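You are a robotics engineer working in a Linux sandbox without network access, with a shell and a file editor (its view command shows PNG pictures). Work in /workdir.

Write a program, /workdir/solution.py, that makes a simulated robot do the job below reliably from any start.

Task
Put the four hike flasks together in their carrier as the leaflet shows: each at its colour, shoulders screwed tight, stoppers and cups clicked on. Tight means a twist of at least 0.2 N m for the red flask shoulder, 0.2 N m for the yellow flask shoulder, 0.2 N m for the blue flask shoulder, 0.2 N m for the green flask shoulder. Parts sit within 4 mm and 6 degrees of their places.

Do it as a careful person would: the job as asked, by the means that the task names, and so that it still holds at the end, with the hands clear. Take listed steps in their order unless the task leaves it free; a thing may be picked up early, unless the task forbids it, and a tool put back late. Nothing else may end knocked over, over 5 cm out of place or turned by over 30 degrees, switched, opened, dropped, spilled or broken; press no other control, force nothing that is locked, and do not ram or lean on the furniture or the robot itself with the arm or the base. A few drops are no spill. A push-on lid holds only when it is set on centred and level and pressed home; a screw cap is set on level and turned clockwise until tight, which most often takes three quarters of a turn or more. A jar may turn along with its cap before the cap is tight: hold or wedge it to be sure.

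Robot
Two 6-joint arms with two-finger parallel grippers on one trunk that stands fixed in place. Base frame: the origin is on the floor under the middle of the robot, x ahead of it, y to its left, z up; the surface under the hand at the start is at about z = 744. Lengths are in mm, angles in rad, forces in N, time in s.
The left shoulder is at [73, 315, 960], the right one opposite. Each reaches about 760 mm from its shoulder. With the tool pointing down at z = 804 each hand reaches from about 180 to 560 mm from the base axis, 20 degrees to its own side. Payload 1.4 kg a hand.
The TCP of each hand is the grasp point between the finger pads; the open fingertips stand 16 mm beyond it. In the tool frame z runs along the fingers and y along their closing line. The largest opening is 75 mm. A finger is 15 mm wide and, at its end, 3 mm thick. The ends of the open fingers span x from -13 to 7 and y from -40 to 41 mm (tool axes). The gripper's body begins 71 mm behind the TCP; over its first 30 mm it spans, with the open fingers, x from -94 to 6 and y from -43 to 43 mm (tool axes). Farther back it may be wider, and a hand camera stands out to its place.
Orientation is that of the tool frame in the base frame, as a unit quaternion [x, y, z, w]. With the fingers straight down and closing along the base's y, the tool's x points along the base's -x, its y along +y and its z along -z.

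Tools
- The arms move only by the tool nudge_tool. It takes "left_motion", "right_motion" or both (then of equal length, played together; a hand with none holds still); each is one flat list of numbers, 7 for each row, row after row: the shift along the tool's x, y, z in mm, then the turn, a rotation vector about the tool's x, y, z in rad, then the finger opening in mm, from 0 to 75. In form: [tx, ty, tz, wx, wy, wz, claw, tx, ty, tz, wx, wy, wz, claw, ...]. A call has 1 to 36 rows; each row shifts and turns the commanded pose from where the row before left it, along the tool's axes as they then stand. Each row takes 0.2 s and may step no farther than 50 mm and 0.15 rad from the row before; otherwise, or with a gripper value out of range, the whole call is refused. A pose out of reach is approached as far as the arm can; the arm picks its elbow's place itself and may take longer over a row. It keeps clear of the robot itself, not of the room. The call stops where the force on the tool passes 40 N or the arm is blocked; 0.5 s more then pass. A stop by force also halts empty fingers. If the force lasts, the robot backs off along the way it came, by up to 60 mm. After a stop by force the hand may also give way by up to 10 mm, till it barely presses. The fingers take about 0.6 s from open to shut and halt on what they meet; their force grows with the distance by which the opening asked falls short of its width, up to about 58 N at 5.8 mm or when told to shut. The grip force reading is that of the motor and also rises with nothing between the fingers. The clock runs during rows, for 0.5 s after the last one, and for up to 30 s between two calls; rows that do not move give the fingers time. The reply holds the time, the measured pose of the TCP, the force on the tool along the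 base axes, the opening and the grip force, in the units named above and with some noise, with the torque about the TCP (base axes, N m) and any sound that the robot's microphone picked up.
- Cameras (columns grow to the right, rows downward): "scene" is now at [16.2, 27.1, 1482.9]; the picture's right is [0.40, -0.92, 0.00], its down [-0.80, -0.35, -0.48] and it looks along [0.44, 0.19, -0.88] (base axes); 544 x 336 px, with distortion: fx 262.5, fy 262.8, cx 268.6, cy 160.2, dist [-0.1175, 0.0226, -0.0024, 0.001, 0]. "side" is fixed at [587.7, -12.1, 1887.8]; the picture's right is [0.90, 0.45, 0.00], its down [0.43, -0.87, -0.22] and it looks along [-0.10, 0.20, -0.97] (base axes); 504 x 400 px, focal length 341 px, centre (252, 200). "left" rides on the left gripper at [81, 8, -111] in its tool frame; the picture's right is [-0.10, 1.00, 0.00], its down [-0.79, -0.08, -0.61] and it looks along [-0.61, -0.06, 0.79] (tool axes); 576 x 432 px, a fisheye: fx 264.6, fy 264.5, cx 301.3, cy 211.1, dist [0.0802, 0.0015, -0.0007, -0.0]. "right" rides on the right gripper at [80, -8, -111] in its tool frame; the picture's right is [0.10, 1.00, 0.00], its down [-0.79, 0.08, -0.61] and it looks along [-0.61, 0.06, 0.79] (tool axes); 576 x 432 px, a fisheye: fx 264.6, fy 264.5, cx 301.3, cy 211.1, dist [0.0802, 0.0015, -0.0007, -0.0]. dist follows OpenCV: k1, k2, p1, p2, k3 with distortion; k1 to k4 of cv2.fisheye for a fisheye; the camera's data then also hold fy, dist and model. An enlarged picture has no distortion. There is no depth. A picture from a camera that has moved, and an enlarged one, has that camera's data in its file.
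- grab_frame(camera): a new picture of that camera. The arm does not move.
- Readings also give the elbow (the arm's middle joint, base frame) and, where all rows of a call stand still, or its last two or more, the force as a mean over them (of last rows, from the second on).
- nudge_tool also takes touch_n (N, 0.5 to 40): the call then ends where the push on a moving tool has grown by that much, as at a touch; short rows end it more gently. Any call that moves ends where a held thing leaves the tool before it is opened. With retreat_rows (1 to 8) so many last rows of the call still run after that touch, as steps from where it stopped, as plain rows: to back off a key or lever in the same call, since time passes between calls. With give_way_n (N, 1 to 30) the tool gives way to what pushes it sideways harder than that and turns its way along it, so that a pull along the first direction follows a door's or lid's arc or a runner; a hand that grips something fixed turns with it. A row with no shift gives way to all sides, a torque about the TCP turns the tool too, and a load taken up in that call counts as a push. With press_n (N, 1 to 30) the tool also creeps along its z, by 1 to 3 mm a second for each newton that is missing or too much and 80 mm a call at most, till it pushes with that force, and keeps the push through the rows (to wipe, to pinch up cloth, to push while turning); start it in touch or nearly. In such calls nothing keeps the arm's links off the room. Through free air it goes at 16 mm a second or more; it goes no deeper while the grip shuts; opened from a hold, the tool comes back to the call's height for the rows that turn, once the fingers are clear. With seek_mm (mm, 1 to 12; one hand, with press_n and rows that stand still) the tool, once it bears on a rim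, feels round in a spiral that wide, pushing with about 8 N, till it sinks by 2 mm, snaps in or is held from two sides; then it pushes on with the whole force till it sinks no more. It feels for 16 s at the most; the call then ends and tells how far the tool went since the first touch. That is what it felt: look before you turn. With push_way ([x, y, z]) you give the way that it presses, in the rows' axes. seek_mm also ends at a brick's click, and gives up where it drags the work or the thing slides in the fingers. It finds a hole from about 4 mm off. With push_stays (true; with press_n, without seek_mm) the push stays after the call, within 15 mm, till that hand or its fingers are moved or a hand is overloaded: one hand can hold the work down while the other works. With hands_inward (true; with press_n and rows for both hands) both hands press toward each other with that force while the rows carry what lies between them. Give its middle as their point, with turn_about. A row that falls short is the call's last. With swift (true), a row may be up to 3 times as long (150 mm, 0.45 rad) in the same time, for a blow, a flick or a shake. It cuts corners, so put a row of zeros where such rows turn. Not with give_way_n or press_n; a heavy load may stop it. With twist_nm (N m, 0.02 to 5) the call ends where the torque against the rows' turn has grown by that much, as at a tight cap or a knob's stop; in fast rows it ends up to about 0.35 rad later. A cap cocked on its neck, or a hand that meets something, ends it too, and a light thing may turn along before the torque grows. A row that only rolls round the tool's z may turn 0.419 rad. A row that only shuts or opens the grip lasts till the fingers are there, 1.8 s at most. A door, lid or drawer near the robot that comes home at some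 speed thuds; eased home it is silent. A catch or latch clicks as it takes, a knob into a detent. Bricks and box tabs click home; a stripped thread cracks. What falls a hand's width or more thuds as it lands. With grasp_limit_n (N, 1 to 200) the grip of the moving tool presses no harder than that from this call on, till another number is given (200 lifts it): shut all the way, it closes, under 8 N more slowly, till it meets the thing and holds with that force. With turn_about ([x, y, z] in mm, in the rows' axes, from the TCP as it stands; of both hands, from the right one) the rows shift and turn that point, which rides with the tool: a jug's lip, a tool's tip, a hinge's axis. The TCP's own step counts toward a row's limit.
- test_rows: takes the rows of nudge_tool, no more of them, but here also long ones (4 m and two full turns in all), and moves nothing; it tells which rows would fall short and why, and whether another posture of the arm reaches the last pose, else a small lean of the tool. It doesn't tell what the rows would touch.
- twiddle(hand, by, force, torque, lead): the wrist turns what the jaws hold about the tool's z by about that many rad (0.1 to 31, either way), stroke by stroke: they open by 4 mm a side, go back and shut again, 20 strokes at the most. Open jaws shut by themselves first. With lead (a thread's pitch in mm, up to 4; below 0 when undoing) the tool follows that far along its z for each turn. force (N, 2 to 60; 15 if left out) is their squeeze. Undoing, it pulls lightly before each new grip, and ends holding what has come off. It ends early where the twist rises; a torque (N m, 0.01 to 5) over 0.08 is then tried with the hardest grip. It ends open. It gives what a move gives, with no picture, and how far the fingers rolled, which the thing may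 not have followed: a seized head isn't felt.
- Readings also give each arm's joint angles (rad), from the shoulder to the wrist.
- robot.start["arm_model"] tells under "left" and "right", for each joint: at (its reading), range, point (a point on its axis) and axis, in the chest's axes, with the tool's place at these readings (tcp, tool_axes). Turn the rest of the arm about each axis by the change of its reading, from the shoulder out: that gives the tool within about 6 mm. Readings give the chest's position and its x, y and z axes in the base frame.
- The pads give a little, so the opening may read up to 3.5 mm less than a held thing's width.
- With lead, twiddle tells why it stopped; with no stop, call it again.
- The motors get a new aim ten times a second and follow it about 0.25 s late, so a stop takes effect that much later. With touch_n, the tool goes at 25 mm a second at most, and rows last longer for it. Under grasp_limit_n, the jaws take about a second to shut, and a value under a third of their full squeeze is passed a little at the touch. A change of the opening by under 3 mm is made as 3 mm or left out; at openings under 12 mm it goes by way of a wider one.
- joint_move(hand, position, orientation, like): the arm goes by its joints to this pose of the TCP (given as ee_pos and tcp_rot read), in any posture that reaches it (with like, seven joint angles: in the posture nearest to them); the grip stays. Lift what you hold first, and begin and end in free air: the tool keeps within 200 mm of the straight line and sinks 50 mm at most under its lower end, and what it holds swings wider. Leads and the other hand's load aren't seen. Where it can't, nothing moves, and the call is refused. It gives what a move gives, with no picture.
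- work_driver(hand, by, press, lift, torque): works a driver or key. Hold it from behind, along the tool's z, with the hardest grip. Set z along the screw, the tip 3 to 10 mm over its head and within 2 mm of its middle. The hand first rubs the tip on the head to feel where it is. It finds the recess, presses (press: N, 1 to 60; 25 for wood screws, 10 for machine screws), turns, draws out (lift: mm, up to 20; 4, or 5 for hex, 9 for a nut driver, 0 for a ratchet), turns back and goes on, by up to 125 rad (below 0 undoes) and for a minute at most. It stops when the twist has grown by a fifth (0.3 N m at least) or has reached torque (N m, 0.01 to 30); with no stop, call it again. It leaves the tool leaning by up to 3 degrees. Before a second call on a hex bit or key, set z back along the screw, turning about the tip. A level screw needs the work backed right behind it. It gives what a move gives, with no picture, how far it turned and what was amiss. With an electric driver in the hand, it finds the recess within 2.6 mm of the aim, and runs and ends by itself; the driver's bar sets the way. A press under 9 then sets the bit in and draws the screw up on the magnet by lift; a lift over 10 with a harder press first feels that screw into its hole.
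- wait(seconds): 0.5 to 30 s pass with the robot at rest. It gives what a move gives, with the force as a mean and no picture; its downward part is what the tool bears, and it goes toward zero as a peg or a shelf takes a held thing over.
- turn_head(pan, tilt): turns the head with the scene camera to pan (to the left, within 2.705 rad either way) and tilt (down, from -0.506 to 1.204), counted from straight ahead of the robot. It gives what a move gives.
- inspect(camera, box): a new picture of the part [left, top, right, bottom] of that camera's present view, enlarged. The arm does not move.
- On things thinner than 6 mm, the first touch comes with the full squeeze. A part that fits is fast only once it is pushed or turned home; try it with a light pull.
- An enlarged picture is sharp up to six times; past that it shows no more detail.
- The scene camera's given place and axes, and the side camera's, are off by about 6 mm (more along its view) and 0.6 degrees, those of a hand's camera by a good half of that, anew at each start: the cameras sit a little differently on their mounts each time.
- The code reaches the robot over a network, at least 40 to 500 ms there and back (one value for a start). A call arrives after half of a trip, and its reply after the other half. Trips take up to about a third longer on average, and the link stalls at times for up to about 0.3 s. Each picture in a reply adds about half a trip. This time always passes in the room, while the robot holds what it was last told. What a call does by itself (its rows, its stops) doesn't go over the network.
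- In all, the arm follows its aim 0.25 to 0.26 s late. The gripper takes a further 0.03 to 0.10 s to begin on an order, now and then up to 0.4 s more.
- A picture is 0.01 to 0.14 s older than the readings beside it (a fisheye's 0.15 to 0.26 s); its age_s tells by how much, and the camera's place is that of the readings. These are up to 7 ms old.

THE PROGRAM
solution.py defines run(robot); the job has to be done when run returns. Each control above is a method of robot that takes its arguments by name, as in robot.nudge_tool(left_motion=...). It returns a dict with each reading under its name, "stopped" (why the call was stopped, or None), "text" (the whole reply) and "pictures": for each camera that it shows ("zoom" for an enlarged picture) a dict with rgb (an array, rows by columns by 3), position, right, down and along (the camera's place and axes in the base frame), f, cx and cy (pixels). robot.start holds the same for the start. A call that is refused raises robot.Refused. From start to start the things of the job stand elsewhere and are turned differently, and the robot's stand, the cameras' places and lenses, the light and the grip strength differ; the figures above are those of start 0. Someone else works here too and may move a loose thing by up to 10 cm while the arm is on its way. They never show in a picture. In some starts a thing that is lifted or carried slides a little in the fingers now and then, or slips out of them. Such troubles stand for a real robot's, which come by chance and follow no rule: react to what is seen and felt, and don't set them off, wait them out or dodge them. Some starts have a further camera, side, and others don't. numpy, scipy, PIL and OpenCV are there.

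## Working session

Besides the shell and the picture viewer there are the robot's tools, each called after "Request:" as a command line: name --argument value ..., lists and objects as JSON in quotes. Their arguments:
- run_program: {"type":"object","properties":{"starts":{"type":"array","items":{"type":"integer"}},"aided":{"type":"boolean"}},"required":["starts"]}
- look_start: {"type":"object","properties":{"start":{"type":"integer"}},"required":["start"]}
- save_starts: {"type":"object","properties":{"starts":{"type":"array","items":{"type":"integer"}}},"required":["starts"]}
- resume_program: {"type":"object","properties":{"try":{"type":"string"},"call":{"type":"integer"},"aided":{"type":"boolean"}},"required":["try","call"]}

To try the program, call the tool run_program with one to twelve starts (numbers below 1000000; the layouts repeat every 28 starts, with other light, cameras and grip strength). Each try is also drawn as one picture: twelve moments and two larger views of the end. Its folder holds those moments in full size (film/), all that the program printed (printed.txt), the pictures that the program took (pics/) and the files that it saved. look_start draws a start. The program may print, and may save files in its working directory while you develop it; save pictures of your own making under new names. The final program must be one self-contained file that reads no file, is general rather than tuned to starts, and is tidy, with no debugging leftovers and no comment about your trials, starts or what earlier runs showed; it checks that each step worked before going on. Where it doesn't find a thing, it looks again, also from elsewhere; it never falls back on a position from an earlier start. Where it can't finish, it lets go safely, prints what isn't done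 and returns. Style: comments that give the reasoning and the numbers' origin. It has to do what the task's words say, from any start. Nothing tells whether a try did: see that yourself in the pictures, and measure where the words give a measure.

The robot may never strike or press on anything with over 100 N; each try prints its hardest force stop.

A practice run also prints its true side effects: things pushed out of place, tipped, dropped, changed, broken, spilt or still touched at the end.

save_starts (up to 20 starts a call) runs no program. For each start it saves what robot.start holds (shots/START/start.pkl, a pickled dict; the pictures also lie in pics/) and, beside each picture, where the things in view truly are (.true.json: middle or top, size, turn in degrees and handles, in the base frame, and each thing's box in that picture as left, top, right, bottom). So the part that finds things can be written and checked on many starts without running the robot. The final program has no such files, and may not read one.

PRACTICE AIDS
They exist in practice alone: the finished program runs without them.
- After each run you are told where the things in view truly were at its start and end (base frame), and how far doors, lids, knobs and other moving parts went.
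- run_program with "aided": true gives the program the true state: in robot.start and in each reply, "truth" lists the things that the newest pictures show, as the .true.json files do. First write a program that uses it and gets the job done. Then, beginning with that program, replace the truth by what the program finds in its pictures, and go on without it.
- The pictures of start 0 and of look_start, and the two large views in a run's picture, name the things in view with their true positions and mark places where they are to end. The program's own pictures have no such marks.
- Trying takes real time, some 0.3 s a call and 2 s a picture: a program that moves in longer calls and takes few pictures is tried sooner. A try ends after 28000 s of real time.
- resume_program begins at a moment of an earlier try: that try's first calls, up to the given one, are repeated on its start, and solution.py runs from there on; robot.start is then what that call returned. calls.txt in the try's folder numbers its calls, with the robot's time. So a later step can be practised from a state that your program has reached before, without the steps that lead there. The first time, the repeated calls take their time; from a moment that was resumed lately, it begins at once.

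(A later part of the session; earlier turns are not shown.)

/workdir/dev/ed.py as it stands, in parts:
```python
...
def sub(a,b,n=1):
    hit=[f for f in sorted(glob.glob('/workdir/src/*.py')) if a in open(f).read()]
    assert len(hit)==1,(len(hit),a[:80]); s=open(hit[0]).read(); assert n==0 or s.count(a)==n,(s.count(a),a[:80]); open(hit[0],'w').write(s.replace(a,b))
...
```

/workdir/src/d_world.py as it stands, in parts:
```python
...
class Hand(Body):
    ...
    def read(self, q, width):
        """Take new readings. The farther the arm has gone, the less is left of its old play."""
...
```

```bash
cd /workdir && cat src/c_vision.py
```

```text
# ---------------------------------------------------------------------------- pictures

DIRECTIONS = 12   # edge directions that are told apart in a search
HALF_EDGE = 0.03  # log-brightness slope per pixel that counts as half an edge (an 8 % step)
HUES = {"red": (357, 15), "yellow": (49, 16), "blue": (219, 20), "green": (133, 32)}  # degrees


def sample(image, pixels):
    pixels = pixels.astype(np.float32)
    return cv2.remap(image, pixels[..., 0], pixels[..., 1], cv2.INTER_LINEAR)


def stitch(tiles):
    """One picture from enlargements of one camera; they differ only in scale and centre."""
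    f = np.median([tile["f"] for tile in tiles])
    ends = np.array([(np.array([(0, 0), tile["rgb"].shape[1::-1]]) - (tile["cx"], tile["cy"]))
                     * f / tile["f"] for tile in tiles])
    low = ends.min(axis=(0, 1))
    width, height = (ends.max(axis=(0, 1)) - low).astype(int)
    rgb = np.zeros((height, width, 3), np.uint8)
    for tile, (start, _) in zip(tiles, ends):
        scale = f / tile["f"]
        warp = np.c_[scale * np.eye(2), start - low + (scale - 1) / 2]
        cv2.warpAffine(tile["rgb"], warp, (width, height), rgb, cv2.INTER_CUBIC,
                       cv2.BORDER_TRANSPARENT)
    return dict(tiles[0], rgb=rgb, f=f, cx=-low[0], cy=-low[1])


class Picture:
    """A picture with its lens, and the edges in it."""

    def __init__(self, data):
        self.data, self.rgb, self.f = data, data["rgb"], data["f"]
        self.size = np.array(self.rgb.shape[1::-1])
        axes = np.column_stack([data["right"], data["down"], data["along"]])
        self.pose_read = frame(Rotation.from_matrix(axes).as_matrix(), data["position"])
        # In logarithms an edge is as strong in shade as in sun. The channels are brightness
        # and two colour differences; the 14 keeps the grain of dark parts down.
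        self.smooth = cv2.GaussianBlur(self.rgb.astype(np.float32), (0, 0), 0.9)
        mix = np.float32([[1 / 3, 1 / 3, 1 / 3], [0.6, -0.6, 0], [0.3, 0.3, -0.6]])
        channels = cv2.transform(np.log(self.smooth + 14), mix)
        self.slopes = [cv2.Scharr(channels, -1, dx, 1 - dx) / 32 for dx in (1, 0)]
        self.maps = {}

    def pixels(self, points):
        """Where points in camera axes lie in the array."""
        x, y, z = np.moveaxis(points, -1, 0)
        k = self.data.get("dist", np.zeros(5))
        if self.data.get("model") == "fisheye":
            out = np.hypot(x, y) + 1e-9
            angle = np.arctan2(out, z)
            gain = angle * np.polyval([*k[3::-1], 1], angle ** 2) / out
            u, v = x * gain, y * gain
        else:
            u, v = x / np.maximum(z, 1), y / np.maximum(z, 1)
        return np.stack([self.f * u + self.data["cx"],
                         self.data.get("fy", self.f) * v + self.data["cy"]], axis=-1) - 0.5

    def inside(self, pixels, margin=3):
        return ((pixels > margin) & (pixels < self.size - 1 - margin)).all(axis=-1)

    def look_up(self, maps, layer, pixels):
        """The maps' values at the nearest pixels, from 0 to 1; outside the picture 0.2."""
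        u, v = np.moveaxis((pixels + 0.5).astype(np.int32), -1, 0)
        inside = (u >= 0) & (u < self.size[0]) & (v >= 0) & (v < self.size[1])
        return np.where(inside, maps[layer, v * inside, u * inside], 51) / np.float32(255)

    def edge_maps(self, slack):
        """For each direction, how clear an edge there is within slack pixels of each pixel."""
        if "ridges" not in self.maps:
            gx, gy = self.slopes
            xx, xy, yy = [cv2.blur(np.einsum("ijk,ijk->ij", a, b), (3, 3))
                          for a, b in ((gx, gx), (gx, gy), (gy, gy))]
            edge, angle = np.sqrt(np.hypot(xx - yy, 2 * xy)), np.arctan2(2 * xy, xx - yy) / 2
            # Only an edge's crest counts, or strong edges would match from far off.
            here = np.dstack(np.meshgrid(*map(np.arange, self.size.astype(np.float32))))
            across = np.dstack([np.cos(angle), np.sin(angle)])
            crest = edge >= np.maximum(sample(edge, here + across), sample(edge, here - across))
            edge = 255 * crest * edge ** 2 / (edge ** 2 + (0.6 * HALF_EDGE) ** 2)
            layer = angle * (DIRECTIONS / np.pi)
            self.maps["ridges"] = [
                (edge * np.clip(1.7 - abs((layer - k + 6) % DIRECTIONS - 6), 0, 1)).astype(np.uint8)
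                for k in range(DIRECTIONS)]
        if slack not in self.maps:
            disc = cv2.getStructuringElement(cv2.MORPH_ELLIPSE, (2 * slack + 1,) * 2)
            self.maps[slack] = np.array([cv2.blur(cv2.dilate(ridges, disc), (slack | 1,) * 2)
                                         for ridges in self.maps["ridges"]])
        return self.maps[slack]

    def colour_map(self, colour):
        """How well each pixel shows the colour."""
        if "hsv" not in self.maps:
            # Most of any view is the grey table, so its median is the colour of the light.
            lit = self.smooth[::4, ::4].reshape(-1, 3)
            lit = lit[lit.sum(axis=1) > 150]
            cast = np.median(lit / lit.mean(axis=1)[:, None], axis=0) if len(lit) else 1
            self.maps["hsv"] = cv2.cvtColor((self.smooth + 3) / cast, cv2.COLOR_RGB2HSV)
        if colour not in self.maps:
            hue, saturation, value = cv2.split(self.maps["hsv"])
            match = 1 - np.clip((saturation - 0.18) / 0.13, 0, 1)
            if colour in HUES:
                middle, spread = HUES[colour]
                off = abs((hue - middle + 180) % 360 - 180) / spread
                match = (1 - match) * np.clip(3 - 2 * off, 0, 1)
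            elif colour != "grey":
                light = value / cv2.blur(value, (int(0.12 * self.f),) * 2)
                match = (match * np.clip((light - 0.9) / 0.12, 0, 1) if colour == "white"
                         else np.clip((1 - light) / 0.25, 0, 1))
            self.maps[colour] = (255 * match).astype(np.uint8)[None]
        return self.maps[colour]

    def edges_across(self, pixels, normals, reach):
        """The edges on a short line across each outline point: offsets and strengths."""
        steps = np.arange(-reach - 1, reach + 2)
        tangents = normals[:, ::-1] * (-1, 1)
        line = pixels[:, None] + steps[:, None] * normals[:, None]
        slopes = np.array([np.mean([sample(slope, line + side * tangents[:, None])
                                    for side in (-1.5, 0, 1.5)], axis=0) for slope in self.slopes])
        across, along = [np.linalg.norm(np.einsum("dpsc,pd->psc", slopes, way), axis=2)
                         for way in (normals, tangents)]
        before, here, after = across[:, :-2], across[:, 1:-1], across[:, 2:]
        peak = (here > before) & (here >= after)
        edge = np.maximum(here - 2 * along[:, 1:-1] - 0.003, 0) * peak
        vertex = 0.5 * (after - before) / np.maximum(2 * here - after - before, 1e-6)
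        return steps[1:-1] + vertex * peak, edge / (edge + HALF_EDGE)


class Outline:
    """What a shape should look like in a picture, and how that changes as the shape moves."""

    def __init__(self, picture, camera, shape, pose, blockers=(), spacing=5):
        self.picture, self.to_camera, self.eye = picture, inverse(camera), camera[:3, 3]
        self.shape, self.pose, self.pivot = shape, pose, carry(pose, shape.middle)
        self.blockers = [b for b in blockers if self.may_hide(*b)]
        self.scale = picture.f / np.linalg.norm(self.eye - self.pivot)  # pixels per mm
        own_eye = carry(inverse(pose), self.eye)
        step = np.clip(spacing / self.scale, shape.reach / 30, shape.reach / 5)
        points, tangents = shape.contour(own_eye, step)
        free = ~shape.hides(points, own_eye) | (shape in FINGERS.values())
        points, tangents = carry(pose, points[free]), tangents[free] @ pose[:3, :3].T
        shown = self.shown(points)
        self.share = shown.mean() if len(shown) else 0.0
        self.points = points[shown]
        self.pixels, self.motion = self.place(self.points)
        along = unit(np.einsum("pdk,pk->pd", self.motion[..., :3], tangents[shown]))
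        self.normals = along[:, ::-1] * (1, -1)

    def may_hide(self, shape, pose):
        sight, other = self.pivot - self.eye, carry(pose, shape.middle) - self.eye
        nearest = sight * np.clip(other @ sight / (sight @ sight), 0, 1)
        return np.linalg.norm(other - nearest) < shape.reach + self.shape.reach

    def project(self, points):
        return self.picture.pixels(carry(self.to_camera, points))

    def shown(self, points):
        shown = self.picture.inside(self.project(points))
        for shape, pose in self.blockers if shown.any() else ():
            back = inverse(pose)
            shown &= ~shape.hides(carry(back, points), carry(back, self.eye))
        return shown

    def place(self, points):
        """The points' pixels, and their change with a shift and turn of the shape: n x 2 x 6."""
        pixels = self.project(points)
        shift = np.stack([self.project(points + 0.1 * e) - pixels for e in np.eye(3)], -1) * 10
        return pixels, np.dstack([shift, np.cross((points - self.pivot)[:, None], shift)])

    def edge_scores(self, motions, slack):
        """The mean edge strength along the outline after each of these small motions."""
        layer = np.round(bearing(self.normals.T) / np.pi * DIRECTIONS).astype(int) % DIRECTIONS
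        pixels = self.pixels + np.moveaxis(self.motion @ motions.T, 2, 0)
        return self.picture.look_up(self.picture.edge_maps(slack), layer, pixels).mean(axis=1)

    def colour_scores(self, motions, colour):
        """The share of the shape that shows the right colour after each of these motions."""
        patches = self.shape.patches(carry(inverse(self.pose), self.eye), colour)
        scores = []
        for name, points in patches.items():
            points = carry(self.pose, points)
            pixels, motion = self.place(points[self.shown(points)])
            if len(pixels) > 2:
                pixels = pixels + np.moveaxis(motion @ motions.T, 2, 0)
                scores.append(self.picture.look_up(self.picture.colour_map(name), 0, pixels).mean(1))
        return np.mean(scores, axis=0) if scores else np.full(len(motions), 0.5 if patches else 1)
```

```bash
cd /workdir && cat src/d_world.py
```

```text
# ---------------------------------------------------------------------------- what is where

# Standard deviations of a pose: three shifts and three turns in its parent's axes.
FIXED = np.zeros(6)
HEAD_MOUNT = np.array([6, 6, 10, 0.012, 0.012, 0.012])      # as the robot's data sheet says
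HAND_MOUNT = np.array([4, 4, 4, 0.008, 0.008, 0.008])
JOINT_OFFSET = 0.03   # how far a joint truly is from its reading, the same all through a job
JOINT_PLAY = 0.003    # and what comes on top with posture, load and backlash


class Body:
    """Something with a pose on a parent body. Six entries of the filter's state correct it."""

    def __init__(self, world, entries=6):
        self.world, self.entries = world, world.new_entries(entries)
        self.parent, self.local, self.pivot = None, np.eye(4), np.zeros(3)

    def attach(self, parent, pose, doubt, middle=np.zeros(3)):
        """Put the body at this pose of the base frame, to ride on the parent from now on."""
        self.parent = parent
        self.local = inverse(parent.pose()) @ pose if parent else pose
        self.pivot = carry(self.local, middle)
        self.world.reset(self.entries, doubt)

    def doubt(self, more):
        self.world.covariance[self.entries, self.entries] += np.square(more)

    def pose(self):
        own = twist(self.world.state[self.entries], self.pivot) @ self.local
        return self.parent.pose() @ own if self.parent else own

    def columns(self, pivot):
        """How the body shifts and turns with each entry of the state."""
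        columns = np.zeros((6, len(self.world.state)))
        above = np.eye(4)
        if self.parent:
            columns, above = self.parent.columns(pivot), self.parent.pose()
        centre = carry(above, self.pivot + self.world.state[self.entries[:3]])
        columns[:3, self.entries[:3]] = above[:3, :3]
        columns[:, self.entries[3:]] = twist_columns(above[:3, :3].T, centre, pivot)
        return columns


class Thing(Body):
    """A part, the carrier or the leaflet. It has no parent while its place is unknown."""

    def __init__(self, world, kind, colour=None):
        super().__init__(world)
        self.kind, self.colour, self.shape = kind, colour, SHAPES[kind]

    def __str__(self):
        return f"{self.colour} {self.kind}" if self.colour in COLOURS else self.kind

    def put(self, parent, pose, doubt):
        self.attach(parent, pose, doubt, self.shape.middle)

    def middle(self):
        return carry(self.pose(), self.shape.middle)

    def distance(self, points):
        return self.shape.distance(carry(inverse(self.pose()), points))


class Hand(Body):
    """Where a tool truly is: at the joint readings plus each joint's offset and play."""

    def __init__(self, world, side):
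        super().__init__(world, 12)
        self.side, self.camera = side, Body(world)
        self.q, self.width = np.zeros(6), 75.0
        world.reset(self.entries, [JOINT_OFFSET] * 6 + [JOINT_PLAY] * 6)

    def read(self, q, width):
        """Take new readings. The farther the arm has gone, the less is left of its old play."""
        keep = np.exp(-abs(q - self.q).sum() / 0.3)
        play, covariance = self.entries[6:], self.world.covariance
        self.world.state[play] *= keep
        covariance[play] *= keep
        covariance[:, play] *= keep
        covariance[play, play] += (1 - keep ** 2) * JOINT_PLAY ** 2
        self.q, self.width = q, width

    def error(self):
        return self.world.state[self.entries].reshape(2, 6).sum(axis=0)

    def pose(self):
        return forward(self.side, self.q + self.error())[0]

    def columns(self, pivot):
        columns = np.zeros((6, len(self.world.state)))
        columns[:, self.entries] = np.tile(jacobian(self.side, self.q + self.error(), pivot), 2)
        return columns

    def fingers(self):
        return [(shape, self.pose() @ frame(place=(0, sign * self.width / 2, 0)))
                for sign, shape in FINGERS.items()]


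class World:
    """A Kalman filter over the poses of all things and the errors of arms and cameras."""

    def __init__(self):
        self.state, self.covariance = np.zeros(0), np.zeros((0, 0))
        self.random = np.random.default_rng(0)
        self.table, self.head = Body(self), Body(self)
        self.table.attach(None, frame(place=742 * UP), [0, 0, 8, 0, 0, 0])
        self.hands = {side: Hand(self, side) for side in ARM_BASE}
        self.carrier, self.leaflet = Thing(self, "carrier"), Thing(self, "leaflet")
        self.parts = [Thing(self, kind, "grey" if kind in ("liner", "stopper") else colour)
                      for kind in ("case", "liner", "shoulder", "stopper", "cup")
                      for colour in COLOURS]

    def new_entries(self, count):
        self.state = np.pad(self.state, (0, count))
        self.covariance = np.pad(self.covariance, (0, count))
        return np.arange(len(self.state) - count, len(self.state))

    def reset(self, entries, doubt):
        self.state[entries] = self.covariance[entries] = self.covariance[:, entries] = 0
        self.covariance[entries, entries] = np.square(doubt)

    def known(self):
        return [thing for thing in (self.carrier, self.leaflet, *self.parts) if thing.parent]

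    def blockers(self, camera, but=None):
        """All that may stand in a camera's way, as shapes with their poses."""
        found = [(thing.shape, thing.pose()) for thing in self.known() if thing is not but]
        return found + [(PLATE, np.eye(4))] + (camera.parent.fingers() if camera.parent else [])

    def match(self, picture, camera, thing, roam=True):
        return Match(picture, camera, thing, self.blockers(camera, thing), roam)

    def room(self, points, but=None):
        """How far each point is from the nearest known thing."""
        distances = [thing.distance(points) for thing in self.known() if thing is not but]
        return np.min(distances + [np.full(points.shape[:-1], np.inf)], axis=0)

    def scan(self, picture, camera, thing, stances, cells):
        """Poses on the table at which the picture looks most like the thing, best first.

        The outline is worked out once for each cell of the table and slid about in it."""
        blockers, eye, shape = self.blockers(camera, thing), camera.pose(), thing.shape
        places = np.c_[cells, np.full(len(cells), self.table.pose()[2, 3])]
        found = []
        for place, seen in zip(places, carry(inverse(eye), places + shape.middle)):
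            if seen[2] < 30 or not picture.inside(picture.pixels(seen), -20):
                continue
            count = int(np.clip(CELL * picture.f / np.linalg.norm(seen) / 2.5, 8, 40))
            slides = ((np.arange(count) + 0.5) / count - 0.5) * CELL
            motions = np.array(box(slides, slides, *[[0]] * 4))
            for stance in stances:
                outline = Outline(picture, eye, shape, shifted(stance, place), blockers, 7)
                if outline.share < 0.4:
                    continue
                colour = outline.colour_scores(motions, thing.colour)
                likely, colour = motions[colour > 0.35], colour[colour > 0.35]
                if len(likely):
                    scores = outline.edge_scores(likely, 2) * np.minimum(colour / 0.8, 1)
                    found.append((scores.max() * outline.share ** 0.3,
                                  shifted(outline.pose, likely[scores.argmax(), :3])))
        return [pose for score, pose in sorted(found, key=lambda f: -f[0])[:60] if score > 0.2]

    def search(self, picture, camera, things, stances, cells):
        """Find these like things in the picture, among the cells of the table."""
        poses = self.scan(picture, camera, things[0], stances, cells)
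        for thing in things:
            def trial(pose):
                thing.put(self.table, pose, [50, 50, 0, 0, 0, 0.3])
                return self.match(picture, camera, thing, roam=False)
            free = [pose for pose in poses if self.room(carry(pose, thing.shape.middle), thing) > 9]
            match = trial(max(free[:8], key=lambda pose: trial(pose).rank)) if free else None
            if match and match.good:
                match.accept()
            else:
                thing.parent = None


CELL = 50.0


def cells_around(place, radius):
    """Points that cover the work area within this radius of a place."""
    cells = np.array(box(np.arange(150, 901, CELL), np.arange(-450, 901, CELL)))
    return cells[np.linalg.norm(cells - place[:2], axis=1) < radius + CELL * 0.7]


class Match:
    """A thing's outline fitted to a picture: an iterated update of the filter, which takes
    effect only when it is accepted. With roam, the thing may be anywhere within its doubt."""

    def __init__(self, picture, camera, thing, blockers, roam):
        self.picture, self.camera, self.thing, self.blockers = picture, camera, thing, blockers
        self.world = thing.world
        self.before = self.state = self.world.state
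        self.flaw = np.zeros(6)  # the part of the thing's motion that is put down to errors
        self.score = self.rank = 0.0
        self.good = False
        self.visible = self.redraw()
        if self.visible and (not roam or self.capture()):
            self.fit()
        self.world.state = self.before

    def relative(self, thing, pivot):
        return thing.columns(pivot) - self.camera.columns(pivot)

    def redraw(self):
        """Draw the outline at the present guess. False if too little of it is in sight."""
        self.world.state, thing = self.state, self.thing
        pose = twist(self.flaw, thing.middle()) @ thing.pose()
        outline = Outline(self.picture, self.camera.pose(), thing.shape, pose, self.blockers)
        # Blur and lens shift an edge by some 0.4 px, the shapes are off by some 0.15 mm.
        # That also errs the thing's size, and so its distance, and its turn.
        error = np.hypot(0.4 / outline.scale, 0.15)
        depth = np.r_[outline.pivot - outline.eye, 0, 0, 0] * error / thing.shape.width
        turn = 2 * error / thing.shape.reach
        self.noise = np.diag([error ** 2] * 3 + [turn ** 2] * 3) + np.outer(depth, depth)
        columns = self.relative(thing, outline.pivot)
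        self.outline, self.gain = outline, self.world.covariance @ columns.T
        self.spread = columns @ self.gain + self.noise
        self.moved = columns @ (self.state - self.before) + self.flaw
        return outline.share > 0.25 and len(outline.pixels) >= 12

    def move_to(self, motion):
        weights = np.linalg.solve(self.spread, motion)
        self.state, self.flaw = self.before + self.gain @ weights, self.noise @ weights
        return self.redraw()

    def capture(self):
        """Get near the right edges: try many likely poses, then more around the best ones."""
        values, vectors = np.linalg.eigh(self.spread - self.noise)
        root = vectors * np.sqrt(np.maximum(values, 0))
        blur = np.sqrt(np.mean(np.sum((self.outline.motion @ root) ** 2, axis=(1, 2))) / 2)
        width, best, random = 1.5, np.zeros((1, 6)), self.world.random
        while blur * width > 0.7:
            tries = best[random.integers(len(best), size=3000)]
            tries = np.vstack([best, tries + width * random.normal(size=tries.shape)])
            motions, slack = tries @ root.T - self.moved, 5 if blur * width > 15 else 2
            scores = (self.outline.edge_scores(motions, slack)
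                      + 0.3 * self.outline.colour_scores(motions, self.thing.colour))
            if self.thing is self.world.carrier and blur * width > 6 * self.outline.scale:
                scores += 3 * self.company_scores(motions, slack)
            best = tries[np.argsort(0.002 * (tries ** 2).sum(axis=1) - scores)[:20]]
            if not self.move_to(root @ best[0]):
                return False
            width /= 2.5
        return True

    def company_scores(self, motions, slack):
        """While the camera's own pose is in doubt, all other things in view help to find it."""
        scores = [np.zeros(len(motions))]
        for other in self.world.known():
            outline = Outline(self.picture, self.camera.pose(), other.shape, other.pose(), (), 8)
            if outline.share > 0.5:
                along = self.relative(other, outline.pivot) @ self.gain @ np.linalg.inv(self.spread)
                scores.append(outline.edge_scores(motions @ along.T, slack))
        return np.mean(scores, axis=0)

    def fit(self):
        """Draw each outline point to the likeliest edge across it, in ever narrower bands."""
        for reach in (4, 3, 2, 2):
            outline = self.outline
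            grain = max(1.0, 0.35 * outline.scale)  # in a close view, 0.35 mm count as a pixel
            offsets, strengths = self.picture.edges_across(outline.pixels, outline.normals,
                                                           int(reach * grain) + 2)
            rows = np.einsum("pd,pdk->pk", outline.normals, outline.motion)
            step, each = np.zeros(6), np.arange(len(rows))
            for narrow in (0.6, 0.5, 0.4):
                miss = offsets - (rows @ step)[:, None]
                likely = strengths ** 2 * np.exp(-0.5 * (miss / (narrow * reach * grain)) ** 2)
                chosen = each, likely.argmax(axis=1)
                trust = likely[chosen] / (likely[chosen] + 0.08)
                # Neighbouring points share their errors, so they count as 60 at the most.
                weighted = rows.T * trust * min(1, 60 / len(rows)) / (0.2 * reach * grain) ** 2
                self.information = weighted @ rows
                self.blend = np.linalg.inv(np.eye(6) + self.information @ self.spread)
                pull = weighted @ offsets[chosen] + self.information @ self.moved
                step = self.spread @ self.blend @ pull - self.moved
            if not self.move_to(self.moved + step):
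                return
        support = np.mean((abs(miss[chosen]) < 1.2 * grain) & (trust > 0.2))
        tint = self.outline.colour_scores(np.zeros((1, 6)), self.thing.colour)[0]
        self.surprise = np.sqrt(self.moved @ np.linalg.solve(self.spread, self.moved))
        self.score = support * min(tint / 0.7, 1)
        self.rank = support * tint * self.outline.share ** 0.5  # to choose between places
        self.good = self.score > 0.5 and self.surprise < 6

    def accept(self):
        less = self.gain @ self.blend @ self.information @ self.gain.T
        self.world.state = self.state
        self.world.covariance = self.world.covariance - (less + less.T) / 2
```

```bash
cd /workdir && cat dev/load.py dev/ed.py dev/t1.py dev/t2.py
```

```text
import glob,pickle,time,sys,os
os.environ.setdefault('OMP_NUM_THREADS','1'); os.environ.setdefault('OPENBLAS_NUM_THREADS','1')
for _f in sorted(glob.glob('/workdir/src/*.py')): exec(compile(open(_f).read(),_f,'exec'))
np.set_printoptions(precision=2,suppress=True,linewidth=170); cv2.setNumThreads(1)
def paint(pic,outs,s=1,labels=None):
    im=cv2.resize(pic.rgb[...,::-1],None,fx=s,fy=s,interpolation=cv2.INTER_CUBIC)
    for k,o in enumerate(outs):
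        for u,v in (o.pixels+.5)*s-.5: cv2.circle(im,(int(round(u)),int(round(v))),1,(255,0,255),-1)
        if labels and len(o.pixels): cv2.putText(im,labels[k],tuple((o.pixels.mean(0)*s).astype(int)),0,.45,(255,255,0),1)
    return im
def grid(ims,n):
    h=max(i.shape[0] for i in ims); w=max(i.shape[1] for i in ims); ims=[np.pad(i,((0,h-i.shape[0]),(0,w-i.shape[1]),(0,0))) for i in ims]
    while len(ims)%n: ims.append(0*ims[0])
    return np.vstack([np.hstack(ims[i:i+n]) for i in range(0,len(ims),n)])
def true_of(T,th):
    c=[t for t in T if t['name'].endswith(th.kind) and (th.colour not in COLOURS or t['name'].startswith(th.colour))]
    return min(c,key=lambda t:np.linalg.norm(t['centre']-th.middle())) if c else None
import glob
def sub(a,b,n=1):
    hit=[f for f in sorted(glob.glob('/workdir/src/*.py')) if a in open(f).read()]
    assert len(hit)==1,(len(hit),a[:80]); s=open(hit[0]).read(); assert n==0 or s.count(a)==n,(s.count(a),a[:80]); open(hit[0],'w').write(s.replace(a,b))
def between(a,z,b):
    """replace from the start of a up to (not including) z"""
    hit=[f for f in sorted(glob.glob('/workdir/src/*.py')) if a in open(f).read()]
    assert len(hit)==1,(len(hit),a[:80]); s=open(hit[0]).read(); assert s.count(a)==1,a; i=s.index(a); j=s.index(z,i+len(a)) if z else len(s); open(hit[0],'w').write(s[:i]+b+s[j:])
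exec(open('dev/load.py').read())
for s in map(int,sys.argv[1:]):
    L=[l for l in pickle.load(open(f'runs/018_start{s}/log.pkl','rb')) if l['kind']=='pic']; T=L[0]['truth']
    t0=time.time(); pic=Picture(stitch([l['pic'] for l in L if l['tag']=='tile'])); w=World(); w.head.attach(None,pic.pose_read,HEAD_MOUNT)
    cells=cells_around(np.zeros(2),2000)
    w.search(pic,w.head,[w.carrier],[frame(about(2,a)) for a in np.arange(0,2*np.pi,.06)],cells_around(np.array([530,200]),200)); w.search(pic,w.head,[w.leaflet],[frame(about(2,a)) for a in np.arange(-.5,.5,.025)],cells_around(w.carrier.middle()+[200,0,0],120)); t1=time.time()
    for kind in ('case','liner','cup','shoulder','stopper'):
        G=[p for p in w.parts if p.kind==kind]
        for g in ([[p] for p in G] if G[0].colour in COLOURS else [G]): w.search(pic,w.head,g,[np.eye(4)],cells)
    t2=time.time()
    print('start',s,'times %.0f %.0f %.0f'%(t1-t0,t2-t1,time.time()-t2),'table',w.table.pose()[2,3].round(1),T[0]['foot_top_z'][0],'missing',[str(p) for p in w.parts+[w.leaflet,w.carrier] if not p.parent])
    M=[w.match(pic,w.head,th) for th in w.known()]
    E=[(th.middle()-true_of(T,th)['centre']) for th in w.known() if true_of(T,th)]; E=np.array([e for e in E if np.linalg.norm(e)<40])
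    print('  ',' '.join('%s%.0f'%(m.thing.kind[:2],m.rank*100) for m in M),len(E),E.std(0))
    H={}
    for m in M:
        o=m.outline
        for c,P in o.shape.patches(carry(inverse(o.pose),o.eye),m.thing.colour).items():
            if c in COLOURS+('grey',):
                h=sample(pic.maps['hsv'],o.project(carry(o.pose,P)).round()[None])[0]; h[:,0]=(h[:,0]+60)%360-60; H.setdefault(c,[]).append(np.median(h,0))
    print('  ',*['%s h%d..%d s%.2f..%.2f'%(c[:3],np.min(v,0)[0],np.max(v,0)[0],np.min(v,0)[1],np.max(v,0)[1]) for c,v in H.items()])
    cv2.imwrite(f'pics/s{s}.png',paint(pic,[m.outline for m in M],1,[str(m.thing) for m in M]))
    pickle.dump((w.state,w.covariance,[(t.local,t.pivot,bool(t.parent)) for t in [w.carrier,w.leaflet]+w.parts]),open(f'dev/w{s}.pkl','wb'))
exec(open('dev/load.py').read())
def restore(s,L):
    w=World(); pic=Picture([l['pic'] for l in L if l['tag']=='tile'][0]); w.head.attach(None,pic.pose_read,HEAD_MOUNT)
    w.state,w.covariance,B=pickle.load(open(f'dev/w{s}.pkl','rb'))
    for t,(a,b,c) in zip([w.carrier,w.leaflet]+w.parts,B): t.local,t.pivot,t.parent=a,b,w.table if c else None
    return w
for s in map(int,sys.argv[1:]):
    L=[l for l in pickle.load(open(f'runs/018_start{s}/log.pkl','rb')) if l['kind']=='pic']; T=L[0]['truth']; w=restore(s,L); ims=[]; txt=[]; FI=[]; t0=time.time(); bad=[]
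    for l in [l for l in L if l['tag']=='cal']:
        pic=Picture(l['pic']); h=w.hands[l['cam']]; h.read(l['q'][h.side],75)
        if not h.camera.parent: h.camera.attach(h,h.pose()@inverse(forward(h.side,h.q)[0])@pic.pose_read,HAND_MOUNT)
        M=[]
        for th in w.known():
            if th is w.leaflet: continue
            m=w.match(pic,h.camera,th)
            if m.good: m.accept()
            if m.visible: M.append(m)
        txt.append('%d/%d(%.1f)'%(sum(m.good for m in M),len(M),max([m.surprise for m in M if m.good]+[0]))); bad+=['%s%.2f/%.1f'%(m.thing.kind[:2],m.score,m.outline.share) for m in M if not m.good]
        ims.append(paint(pic,[m.outline for m in M],1,['%.2f'%m.score for m in M])); FI.append((l['pic'],h))
    E=np.array([(th.middle()-true_of(T,th)['centre']) for th in w.known() if true_of(T,th)]); E=E[np.linalg.norm(E,axis=1)<30]
    print(s,'%.0fs'%(time.time()-t0),*txt,E.mean(0).round(1),E.std(0).round(1),*bad[:6]); cv2.imwrite(f'pics/c{s}.png',grid(ims,3))
    pickle.dump([(p,inverse(h.pose())@h.camera.pose(),h.side,np.sqrt(np.diag(w.covariance))[h.camera.entries]) for p,h in FI],open(f'/tmp/f{s}.pkl','wb'))
```

```bash
cd /workdir && python - <<'E'
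exec(open('dev/ed.py').read())
sub('''                self.blend = np.linalg.inv(np.eye(6) + self.information @ self.spread)
                pull = weighted @ offsets[chosen] + self.information @ self.moved
                step = self.spread @ self.blend @ pull - self.moved
''','''                pull = weighted @ offsets[chosen] + self.information @ self.moved
                step = self.spread @ self.blend() @ pull - self.moved
''')
sub('''    def accept(self):
        less = self.gain @ self.blend @ self.information''','''    def blend(self):
        return np.linalg.inv(np.eye(6) + self.information @ self.spread)

    def accept(self):
        less = self.gain @ self.blend() @ self.information''')
E
(python dev/t2.py 1 2 4 5 6 7 > /tmp/a.txt 2>&1 &  python dev/t2.py 8 9 10 11 12 13 > /tmp/b.txt 2>&1; wait; sleep 3; cat /tmp/a.txt /tmp/b.txt)
```

```text
/workdir/src/d_world.py:281: RuntimeWarning: invalid value encountered in sqrt
  self.surprise = np.sqrt(self.moved @ np.linalg.solve(self.spread, self.moved))
/workdir/dev/t2.py:22: RuntimeWarning: invalid value encountered in sqrt
  pickle.dump([(p,inverse(h.pose())@h.camera.pose(),h.side,np.sqrt(np.diag(w.covariance))[h.camera.entries]) for p,h in FI],open(f'/tmp/f{s}.pkl','wb'))
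1 7s 18/19(4.0) 15/16(4.9) 17/18(5.5) 16/20(4.7) 13/17(5.4) 15/18(4.6) 17/21(4.8) 11/12(5.3) 6/12(2.7) [-5.3 11.6 -2.2] [7.3 4.4 0.6] cu1.00/1.0 ca0.00/0.5 li0.00/0.2 ca0.87/1.0 sh0.89/1.0 sh0.89/1.0
2 7s 16/18(4.5) 11/15(6.0) 15/15(4.8) 19/19(5.8) 18/19(5.2) 18/19(4.9) 20/21(4.7) 9/10(5.1) 11/12(5.0) [  8.2 -15.8   2.4] [10.2  4.1  0.4] ca0.37/0.8 sh0.48/0.4 ca0.33/1.0 ca0.19/1.0 ca0.00/0.5 st0.37/0.3
4 7s 18/18(3.9) 14/16(5.3) 15/18(4.6) 17/19(3.3) 18/19(5.8) 18/19(4.6) 18/20(5.0) 6/7(3.8) 6/9(4.8) [-11.7   4.9   3.7] [4.7 3.  0.4] ca0.12/0.6 sh0.93/0.5 ca1.00/0.3 li0.62/1.0 sh0.77/1.0 li0.50/0.8
5 6s 14/18(3.8) 13/14(5.3) 15/17(4.7) 17/20(5.4) 17/17(4.0) 18/18(4.7) 20/20(5.2) 8/8(3.8) 10/11(3.8) [11.5  3.5  5.8] [2.  1.8 1. ] ca0.00/0.1 li0.61/0.8 st0.44/1.0 st0.49/0.7 st0.69/0.8 ca0.48/0.6
6 7s 16/20(4.2) 14/16(5.5) 15/18(5.5) 14/19(4.5) 12/16(6.0) 13/18(4.1) 19/20(5.8) 7/9(5.2) 11/12(4.3) [ 7.  19.2  6.8] [9.5 2.9 0.3] ca0.05/0.3 li0.45/0.8 st0.57/1.0 st0.16/1.0 li0.17/0.5 st0.70/1.0
7 7s 18/19(5.6) 12/18(4.3) 14/16(5.2) 13/17(4.3) 17/17(5.0) 16/17(5.8) 15/17(4.6) 6/6(4.6) 8/8(4.2) [-3.8 -3.7 -2.2] [8.4 3.6 0.7] ca0.48/0.9 ca0.00/0.5 ca0.55/1.0 ca0.67/0.9 li0.65/0.8 cu1.00/0.7
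/workdir/src/d_world.py:281: RuntimeWarning: invalid value encountered in sqrt
  self.surprise = np.sqrt(self.moved @ np.linalg.solve(self.spread, self.moved))
/workdir/dev/t2.py:22: RuntimeWarning: invalid value encountered in sqrt
  pickle.dump([(p,inverse(h.pose())@h.camera.pose(),h.side,np.sqrt(np.diag(w.covariance))[h.camera.entries]) for p,h in FI],open(f'/tmp/f{s}.pkl','wb'))
/workdir/dev/t2.py:21: RuntimeWarning: Mean of empty slice.
  print(s,'%.0fs'%(time.time()-t0),*txt,E.mean(0).round(1),E.std(0).round(1),*bad[:6]); cv2.imwrite(f'pics/c{s}.png',grid(ims,3))
numpy/_core/_methods.py:136: RuntimeWarning: invalid value encountered in divide
  ret = um.true_divide(
numpy/_core/_methods.py:222: RuntimeWarning: Degrees of freedom <= 0 for slice
  ret = _var(a, axis=axis, dtype=dtype, out=out, ddof=ddof,
numpy/_core/_methods.py:180: RuntimeWarning: invalid value encountered in divide
  arrmean = um.true_divide(arrmean, div, out=arrmean,
numpy/_core/_methods.py:211: RuntimeWarning: invalid value encountered in divide
  ret = um.true_divide(
8 7s 17/18(5.1) 15/16(4.2) 15/15(4.9) 19/21(5.3) 16/17(4.6) 16/18(4.2) 18/19(5.4) 7/9(3.7) 8/9(3.0) [ 0.9  6.1 -0.7] [5.2 3.  0.4] st0.48/0.9 sh0.00/0.2 sh0.57/1.0 st0.25/1.0 sh0.28/1.0 li0.60/1.0
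9 8s 18/19(4.7) 7/13(5.3) 14/18(5.3) 6/18(5.7) 2/17(4.7) 3/19(3.7) 3/19(4.5) 2/8(3.2) 1/11(2.8) [nan nan nan] [nan nan nan] ca0.48/0.6 ca0.42/1.0 ca0.00/0.6 li0.88/0.6 st0.15/1.0 cu0.85/1.0
10 7s 15/19(5.0) 1/15(3.4) 6/15(5.9) 14/21(5.7) 14/18(4.9) 14/19(5.7) 14/21(4.6) 10/13(4.2) 5/10(2.2) [-2.4 13.   5.7] [6.5 3.4 0.7] ca0.30/0.5 ca0.00/0.2 cu0.41/1.0 cu0.21/1.0 ca0.02/1.0 ca0.39/1.0
11 7s 17/19(3.2) 12/14(4.1) 15/15(4.4) 18/19(4.4) 17/18(3.7) 19/20(4.1) 20/20(4.1) 10/10(4.8) 11/12(3.3) [ 2.   2.1 -4.7] [1.7 2.1 0.5] ca0.35/0.6 ca0.72/1.0 ca0.73/1.0 ca0.09/1.0 ca0.88/0.5 ca0.56/0.9
12 7s 19/19(4.5) 15/16(3.6) 13/15(3.7) 19/20(4.7) 17/19(5.6) 16/20(4.8) 15/19(5.2) 9/10(4.0) 9/10(4.5) [-16.2  -1.8  -1.9] [4.3 3.9 0.5] ca0.41/1.0 sh0.07/1.0 st0.12/1.0 st0.17/1.0 sh0.10/0.9 st0.24/1.0
13 7s 19/20(4.5) 13/15(5.1) 17/18(4.4) 16/19(5.1) 10/16(5.5) 4/20(5.4) 2/21(6.0) 2/9(5.4) 1/12(5.8) [15.9 -6.5 -6.1] [5.4 4.5 0.4] cu0.03/1.0 ca0.41/0.8 ca0.22/0.6 cu1.00/1.0 li0.68/1.0 sh0.00/0.2
```

```bash
cd /workdir && cat dev/exp_base.py dev/exp2.py dev/e10.py dev/e8.py dev/e9.py; cat dev/kin.py
```

```text
LOG=[]
class Arm:
    def __init__(s,robot,h):
        s.robot=robot; s.h=h; s.take(robot.start); s.cmd=s.q.copy(); s.w=75
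    def take(s,r):
        h=s.h; s.r=r; s.p=np.array(r[h+'_ee_pos']); s.R=Rot.from_quat(r[h+'_tcp_rot']).as_matrix(); s.q=ik(h,s.p,s.R,-1)
        s.F=np.array(r[h+'_wrist_force']); s.T=np.array(r[h+'_torque']); s.width=r[h+'_width']
    def play(s,qs,w=None,**kw):
        if w is not None: s.w=w
        Q=[]; a=s.cmd
        for b in qs:
            (p0,R0),(p1,R1)=fk(s.h,a),fk(s.h,b); n=int(max(np.linalg.norm(p1-p0)/42,np.linalg.norm(rotv(R0.T@R1))/0.13))+1
            Q+=[a+(b-a)*i/n for i in range(1,n+1)]; a=b
        qs=Q
        for k in range(0,len(qs),36):
            p0,R0=fk(s.h,s.cmd); rows=[]
            for q in qs[k:k+36]:
                p,R=fk(s.h,q); rows+=list(R0.T@(p-p0))+list(rotv(R0.T@R))+[s.w]; p0,R0=p,R
            r=s.robot.nudge_tool(**{s.h+'_motion':[float(x) for x in rows]},**kw)
            s.cmd=q.copy(); s.take(r)
            LOG.append(dict(kind='move',h=s.h,cmd=s.cmd,q=s.q,r={k:v for k,v in r.items() if k!='pictures'}))
            if r['stopped']: print('STOP',r['stopped'])
        return r
    def to(s,q,hold=1,**kw):
        n=1
        while True:
            qs=[s.cmd+(q-s.cmd)*i/n for i in range(n+1)]; P=[fk(s.h,x) for x in qs]
            if all(np.linalg.norm(a[0]-b[0])<35 and np.linalg.norm(rotv(a[1].T@b[1]))<0.13 for a,b in zip(P,P[1:])): break
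            n+=1
        return s.play(qs[1:]+[q]*hold,**kw)
    def go(s,p,az,tilt,**kw):
        q=ik(s.h,p,tool_R(az,tilt))
        assert q is not None,(p,az,tilt)
        return s.to(q,**kw)
def pic(robot,arms,c,box=None,tag=''):
    r=robot.grab_frame(camera=c) if box is None else robot.inspect(camera=c,box=[int(b) for b in box])
    P=list(r['pictures'].values())[0]
    LOG.append(dict(kind='pic',cam=c,box=box,tag=tag,pic=P,truth=r.get('truth'),q={a.h:a.q for a in arms},cmd={a.h:a.cmd for a in arms},width={a.h:a.width for a in arms}))
    return P
def proj(P,X):
    d=np.asarray(X,float)-P['position']; x,y,z=d@P['right'],d@P['down'],d@P['along']
    if P.get('model')=='fisheye':
        r=np.hypot(x,y)+1e-9; t=np.arctan2(r,z); k=P['dist']; g=t*(1+k[0]*t**2+k[1]*t**4+k[2]*t**6+k[3]*t**8)/r; u,v=x*g,y*g
    else:
        u,v=x/z,y/z
        if 'dist' in P:
            k=P['dist']; r2=u*u+v*v; g=1+k[0]*r2+k[1]*r2**2+k[4]*r2**3
            u,v=u*g+2*k[2]*u*v+k[3]*(r2+2*u*u),v*g+k[2]*(r2+2*v*v)+2*k[3]*u*v
    return np.stack([P['f']*u+P['cx'],P.get('fy',P['f'])*v+P['cy']],-1)
def run(robot):
    try: main(robot)
    finally: pickle.dump(LOG,open('log.pkl','wb'))
    pass
OFF=np.array([4,-21,30,-30,3,-34])*1e-3
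D=np.array([6,16,-16,17,11,11])*1e-3
KP=np.array([80,80,80,10,10,10.])
UP=np.array([0,0,1.])
class P:
    def __init__(s,robot):
        s.robot=robot; s.L=Arm(robot,'left'); s.R=Arm(robot,'right'); s.A=[s.L,s.R]; s.bias=np.array([0,0,-5,0,0,0])*1e-3
        if s.L.width<72: s.L.w=0
    def tr(s,i): t=[t for t in s.L.r['truth']]; return t[i]
    def pose(s): return fk('left',s.L.q+OFF)
    def q(s,p,R):
        q=ik('left',p,R); assert q is not None,(p,R); return q-OFF+s.bias
    def rep(s,tag,*idx):
        L=s.L; p,R=s.pose(); extra=[x for x in L.r['text'].split('\n') if not x.startswith(('left','right','chest','head','t:'))]
        print(tag,'p',p.round(1),'e',((L.cmd-s.bias-L.q)*1e3).round().astype(int),'F',L.F,'T',L.T,'w',L.width,L.r['left_grip_force'],*[(s.tr(i)['centre'],s.tr(i)['yaw'],s.tr(i)['tilt']) for i in idx],*extra)
    def line(s,p,R,step=25,hold=1,**kw):
        p0,R0=fk('left',s.L.cmd+OFF-s.bias); v=rotv(R0.T@R); n=int(max(1,np.ceil(np.linalg.norm(p-p0)/step),np.ceil(np.linalg.norm(v)/0.1)))
        return s.L.play([s.q(p0+(p-p0)*i/n,R0@rotm(v*i/n)) for i in list(range(1,n+1))+[n]*hold],**kw)
    def settle(s,a=1.7,b=0.3,N=20):
        q=s.L.cmd.copy(); s.L.play([q+D*(a-(a-b)*i/N)*(1 if i//2%2 else -1) for i in range(N)]+[q,q])
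    def sync(s):
        L=s.L; p,R=fk('left',L.cmd); t=L.r['t']; r=s.robot.joint_move(hand='left',position=[float(x) for x in p],orientation=[float(x) for x in Rot.from_matrix(R).as_quat()]); L.take(r); s.rep('sync %.1f'%(r['t']-t))
    def shot(s,tag):
        pic(s.robot,s.A,'left',[130,0,470,300],tag)
    def pick(s,i,zg,tilt,w=75,limit=200,daz=0,top=1020):
        t=s.tr(i); p=np.array([*t['centre'][:2],t['foot_top_z'][0]+zg]); R=tool_R(np.arctan2(p[1]-300,p[0]-60)+daz,tilt)
        s.line(np.r_[p[:2],top],R,w=w); s.line(p+50*UP,R); s.settle(); s.bias=s.L.cmd-s.L.q; s.shot('pre'); s.line(p,R,10); s.settle(); s.rep('at',i); s.shot('at')
        s.L.play([s.L.cmd]*4,w=0,grasp_limit_n=limit); s.rep('shut',i); s.shot('shut')
        s.line(p+40*UP,R,10); s.rep('lift',i); s.line(np.r_[p[:2],top],R); s.rep('up',i); s.shot('up')
    def align(s,i,c,R):
        # bring the middle of thing i to c
        for k in range(3):
            p,R0=s.pose(); off=R0.T@(np.array(s.tr(i)['centre'])-p); g=c-R@off
            if k==0: s.line(np.r_[g[:2],max(p[2],g[2])],R)
            s.line(g,R,15); s.settle(); b=s.L.cmd-s.L.q; s.rep('align',i); s.bias=b
        s.shot('align')
    def push(s,F,N=8,a=1.0,q0=None,T=(0,0,0)):
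        q=q0+jac('left',s.L.q).T@np.r_[0,0,-F/1000,T]/KP
        s.L.play([q+D*a*(1 if i//2%2 else -1) for i in range(N)]+[q,q])
    def free(s,w=75):
        s.L.play([s.L.q+s.bias]*2); s.L.play([s.L.cmd]*3,w=w); p,R=s.pose(); s.line(p+45*UP,R,10)
def well(s,k):
    t=s.tr(0); return np.array([*t['centre'][:2],t['foot_top_z'][0]])+rz(np.radians(t['yaw']))@[-120+80*k,10,0]
TOUR={'left':[(330,400,990,-.5,.45),(360,250,970,0,.15),(330,60,1000,.3,.5),(420,300,1040,.1,.75),(250,560,990,.9,.1)],
'right':[(330,-150,990,.6,.5),(350,-20,970,.9,.2),(400,-50,1020,1.4,.6),(300,50,990,.1,.45)]}
PARK={'left':np.array([1.9,.15,1.45,1.0,0,0]),'right':np.array([-.6,0,1.6,1.2,0,0])}
def main(robot):
    L,R=Arm(robot,'left'),Arm(robot,'right'); A=[L,R]
    for a in A: a.to(np.r_[a.q[0],PARK[a.h][1:]],hold=0); a.to(PARK[a.h])
    robot.turn_head(pan=0.35,tilt=1.0)
    S=pic(robot,A,'scene',tag='wide'); h,w=S['rgb'].shape[:2]
    for j in range(3):
        for i in range(3): pic(robot,A,'scene',[max(0,i*w/3-2),max(0,j*h/3-2),min(w,(i+1)*w/3+2),min(h,(j+1)*h/3+2)],'tile')
    for a in (R,L):
        for x,y,z,az,t in TOUR[a.h]: a.go([x,y,z],az,t,hold=2); pic(robot,A,a.h,tag='cal')
        if a is R: a.to(PARK[a.h])
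def main(robot):
    s=P(robot); L=s.L; W=well(s,1)
    s.sync(); s.free(); s.rep('free',12,3); s.shot('free')
    p,R=s.pose(); s.line(np.r_[p[:2],990],R)
    s.pick(13,34,0.35,w=55,top=990)
    R=tool_R(np.arctan2(W[1]-300,W[0]-60),0.35); c=np.array(s.tr(12)['centre'])
    s.align(13,c+[0,0,20+15+8],R)
    p,R=s.pose()
    for d in (4,8,12,15,18,21,24,27):
        s.line(p-d*UP,R,5); s.settle(1.1,0.5,8); s.rep('down %d'%d,13,12)
    q0=L.q+s.bias
    for F in (5,10,15,20,25,30): s.push(F,q0=q0); s.rep('push %d'%F,13,12)
    s.shot('in'); s.free(55); s.rep('free',13,12); s.shot('free')
    p,R=s.pose(); s.line(np.r_[p[:2],1010],R)
    s.pick(14,36,0.35,w=75,top=1010)
    R=tool_R(np.arctan2(W[1]-300,W[0]-60),0.35); c=np.array(s.tr(12)['centre'])
    s.align(14,c+[0,0,20+12+24+8],R)
    p,R=s.pose()
    for d in (10,20,30,35,40,44,48,52):
        s.line(p-d*UP,R,5); s.settle(1.1,0.5,8); s.rep('down %d'%d,14,12)
    q0=L.q+s.bias
    for F in (5,10,15,20,25,30): s.push(F,q0=q0); s.rep('push %d'%F,14,12)
    s.shot('in'); s.free(75); s.rep('free',14,12); s.shot('free')
def main(robot):
    s=P(robot); L=s.L
    away=lambda: s.R.go([350,-450,1050],-0.5,0.8)
    away(); c=np.array([327,-79,964.])
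    for i,zg,daz in ((14,45,0),(12,34,1.0),(13,36,0),(3,110,0),(4,146,0)):
        tilt=0.45 if i>4 else 0.7
        s.pick(i,zg,tilt,daz=daz,top=1000)
        p0,R0=s.pose(); t=s.tr(i); off=np.array(t['centre'])-p0; size=max(t['size'])
        R=tool_R(-0.3,tilt); g=c+[40,(190 if i>4 else 250),0]
        s.line(g-off+[0,60,0],R); s.R.go([400,0,1015],0.9,1.4,hold=3); S=pic(robot,s.A,'right',tag='wide'); c=np.array(S['position'])
        for dz in (0,70,-80) if i>4 else (0,):
            s.line(g-off+dz*UP,R); s.settle(N=10); t=s.tr(i); s.rep('show',i)
            u,v=proj(S,t['centre']); w=size*0.62*264/np.linalg.norm(t['centre']-c)+22
            pic(robot,s.A,'right',[max(0,u-w),max(0,v-w),min(575,u+w),min(431,v+w)],'P'+t['name'])
        away(); s.line(g-off+[0,60,0],R); s.line(p0,R0); s.line(np.r_[p0[:2],744+zg+20],R0); s.line(np.r_[p0[:2],744+zg-2],R0,5); s.settle(); s.free(); s.line(p0,R0)
import numpy as np, time, pickle, cv2
from scipy.spatial.transform import Rotation as Rot
np.set_printoptions(precision=2,suppress=True,linewidth=170)
def rotm(v): return Rot.from_rotvec(v).as_matrix()
def rotv(R): return Rot.from_matrix(R).as_rotvec()
def rx(a): c,s=np.cos(a),np.sin(a); return np.array([[1,0,0],[0,c,-s],[0,s,c]])
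def ry(a): c,s=np.cos(a),np.sin(a); return np.array([[c,0,s],[0,1,0],[-s,0,c]])
def rz(a): c,s=np.cos(a),np.sin(a); return np.array([[c,-s,0],[s,c,0],[0,0,1]])
def tool_R(az,tilt): return rz(az)@ry(np.pi-tilt)
BASE={'left':np.array([60.,300,960]),'right':np.array([60.,-300,960])}
TIP=np.array([44.,0,166.3]); FORE=np.array([-60.,0,245])
LO=np.array([-2.58,-1.535,0.035,-1.535,-1.535,-2.059]); HI=np.array([2.58,2.059,3.054,1.535,1.535,2.059])
def fk(h,q,full=False):
    R1=rz(q[0]); sh=BASE[h]+20*R1[:,0]; R2=R1@ry(q[1]); el=sh+264*R2[:,2]; R3=R2@ry(q[2]); wr=el+R3@FORE
    R4=R3@ry(q[3]); W=wr+74*R4[:,2]; R5=R4@rx(q[4]); R=R5@rz(q[5]); p=W+R@TIP
    if full: return p,R,np.array([BASE[h],sh,el,wr,W,W]),np.array([R1[:,2],R1[:,1],R1[:,1],R1[:,1],R4[:,0],R[:,2]])
    return p,R
def jac(h,q):
    p,R,P,A=fk(h,q,True); return np.vstack([np.cross(A,p-P).T,A.T])
def ik(h,p,R,margin=0.0):
    W=np.asarray(p)-R@TIP-BASE[h]; a=np.arctan2(W[1],W[0]); M=rz(-a)@R
    phi=np.arctan2(M[0,2],M[2,2]); phi+=2*np.pi*(phi<-np.pi/2)
    u=np.hypot(W[0],W[1])-20-74*np.sin(phi); v=W[2]-74*np.cos(phi); L=np.hypot(60,245)
    c=(u*u+v*v-264**2-L*L)/(2*264*L)
    if abs(c)>1: return None
    e=np.arccos(c); q2=np.arctan2(u,v)-np.arctan2(L*np.sin(e),264+L*np.cos(e)); q3=e+np.arctan2(60,245)
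    q=np.array([a,q2,q3,phi-q2-q3,-np.arcsin(np.clip(M[1,2],-1,1)),np.arctan2(M[1,0],M[1,1])])
    return q if np.all(q>=LO+margin) and np.all(q<=HI-margin) else None
```

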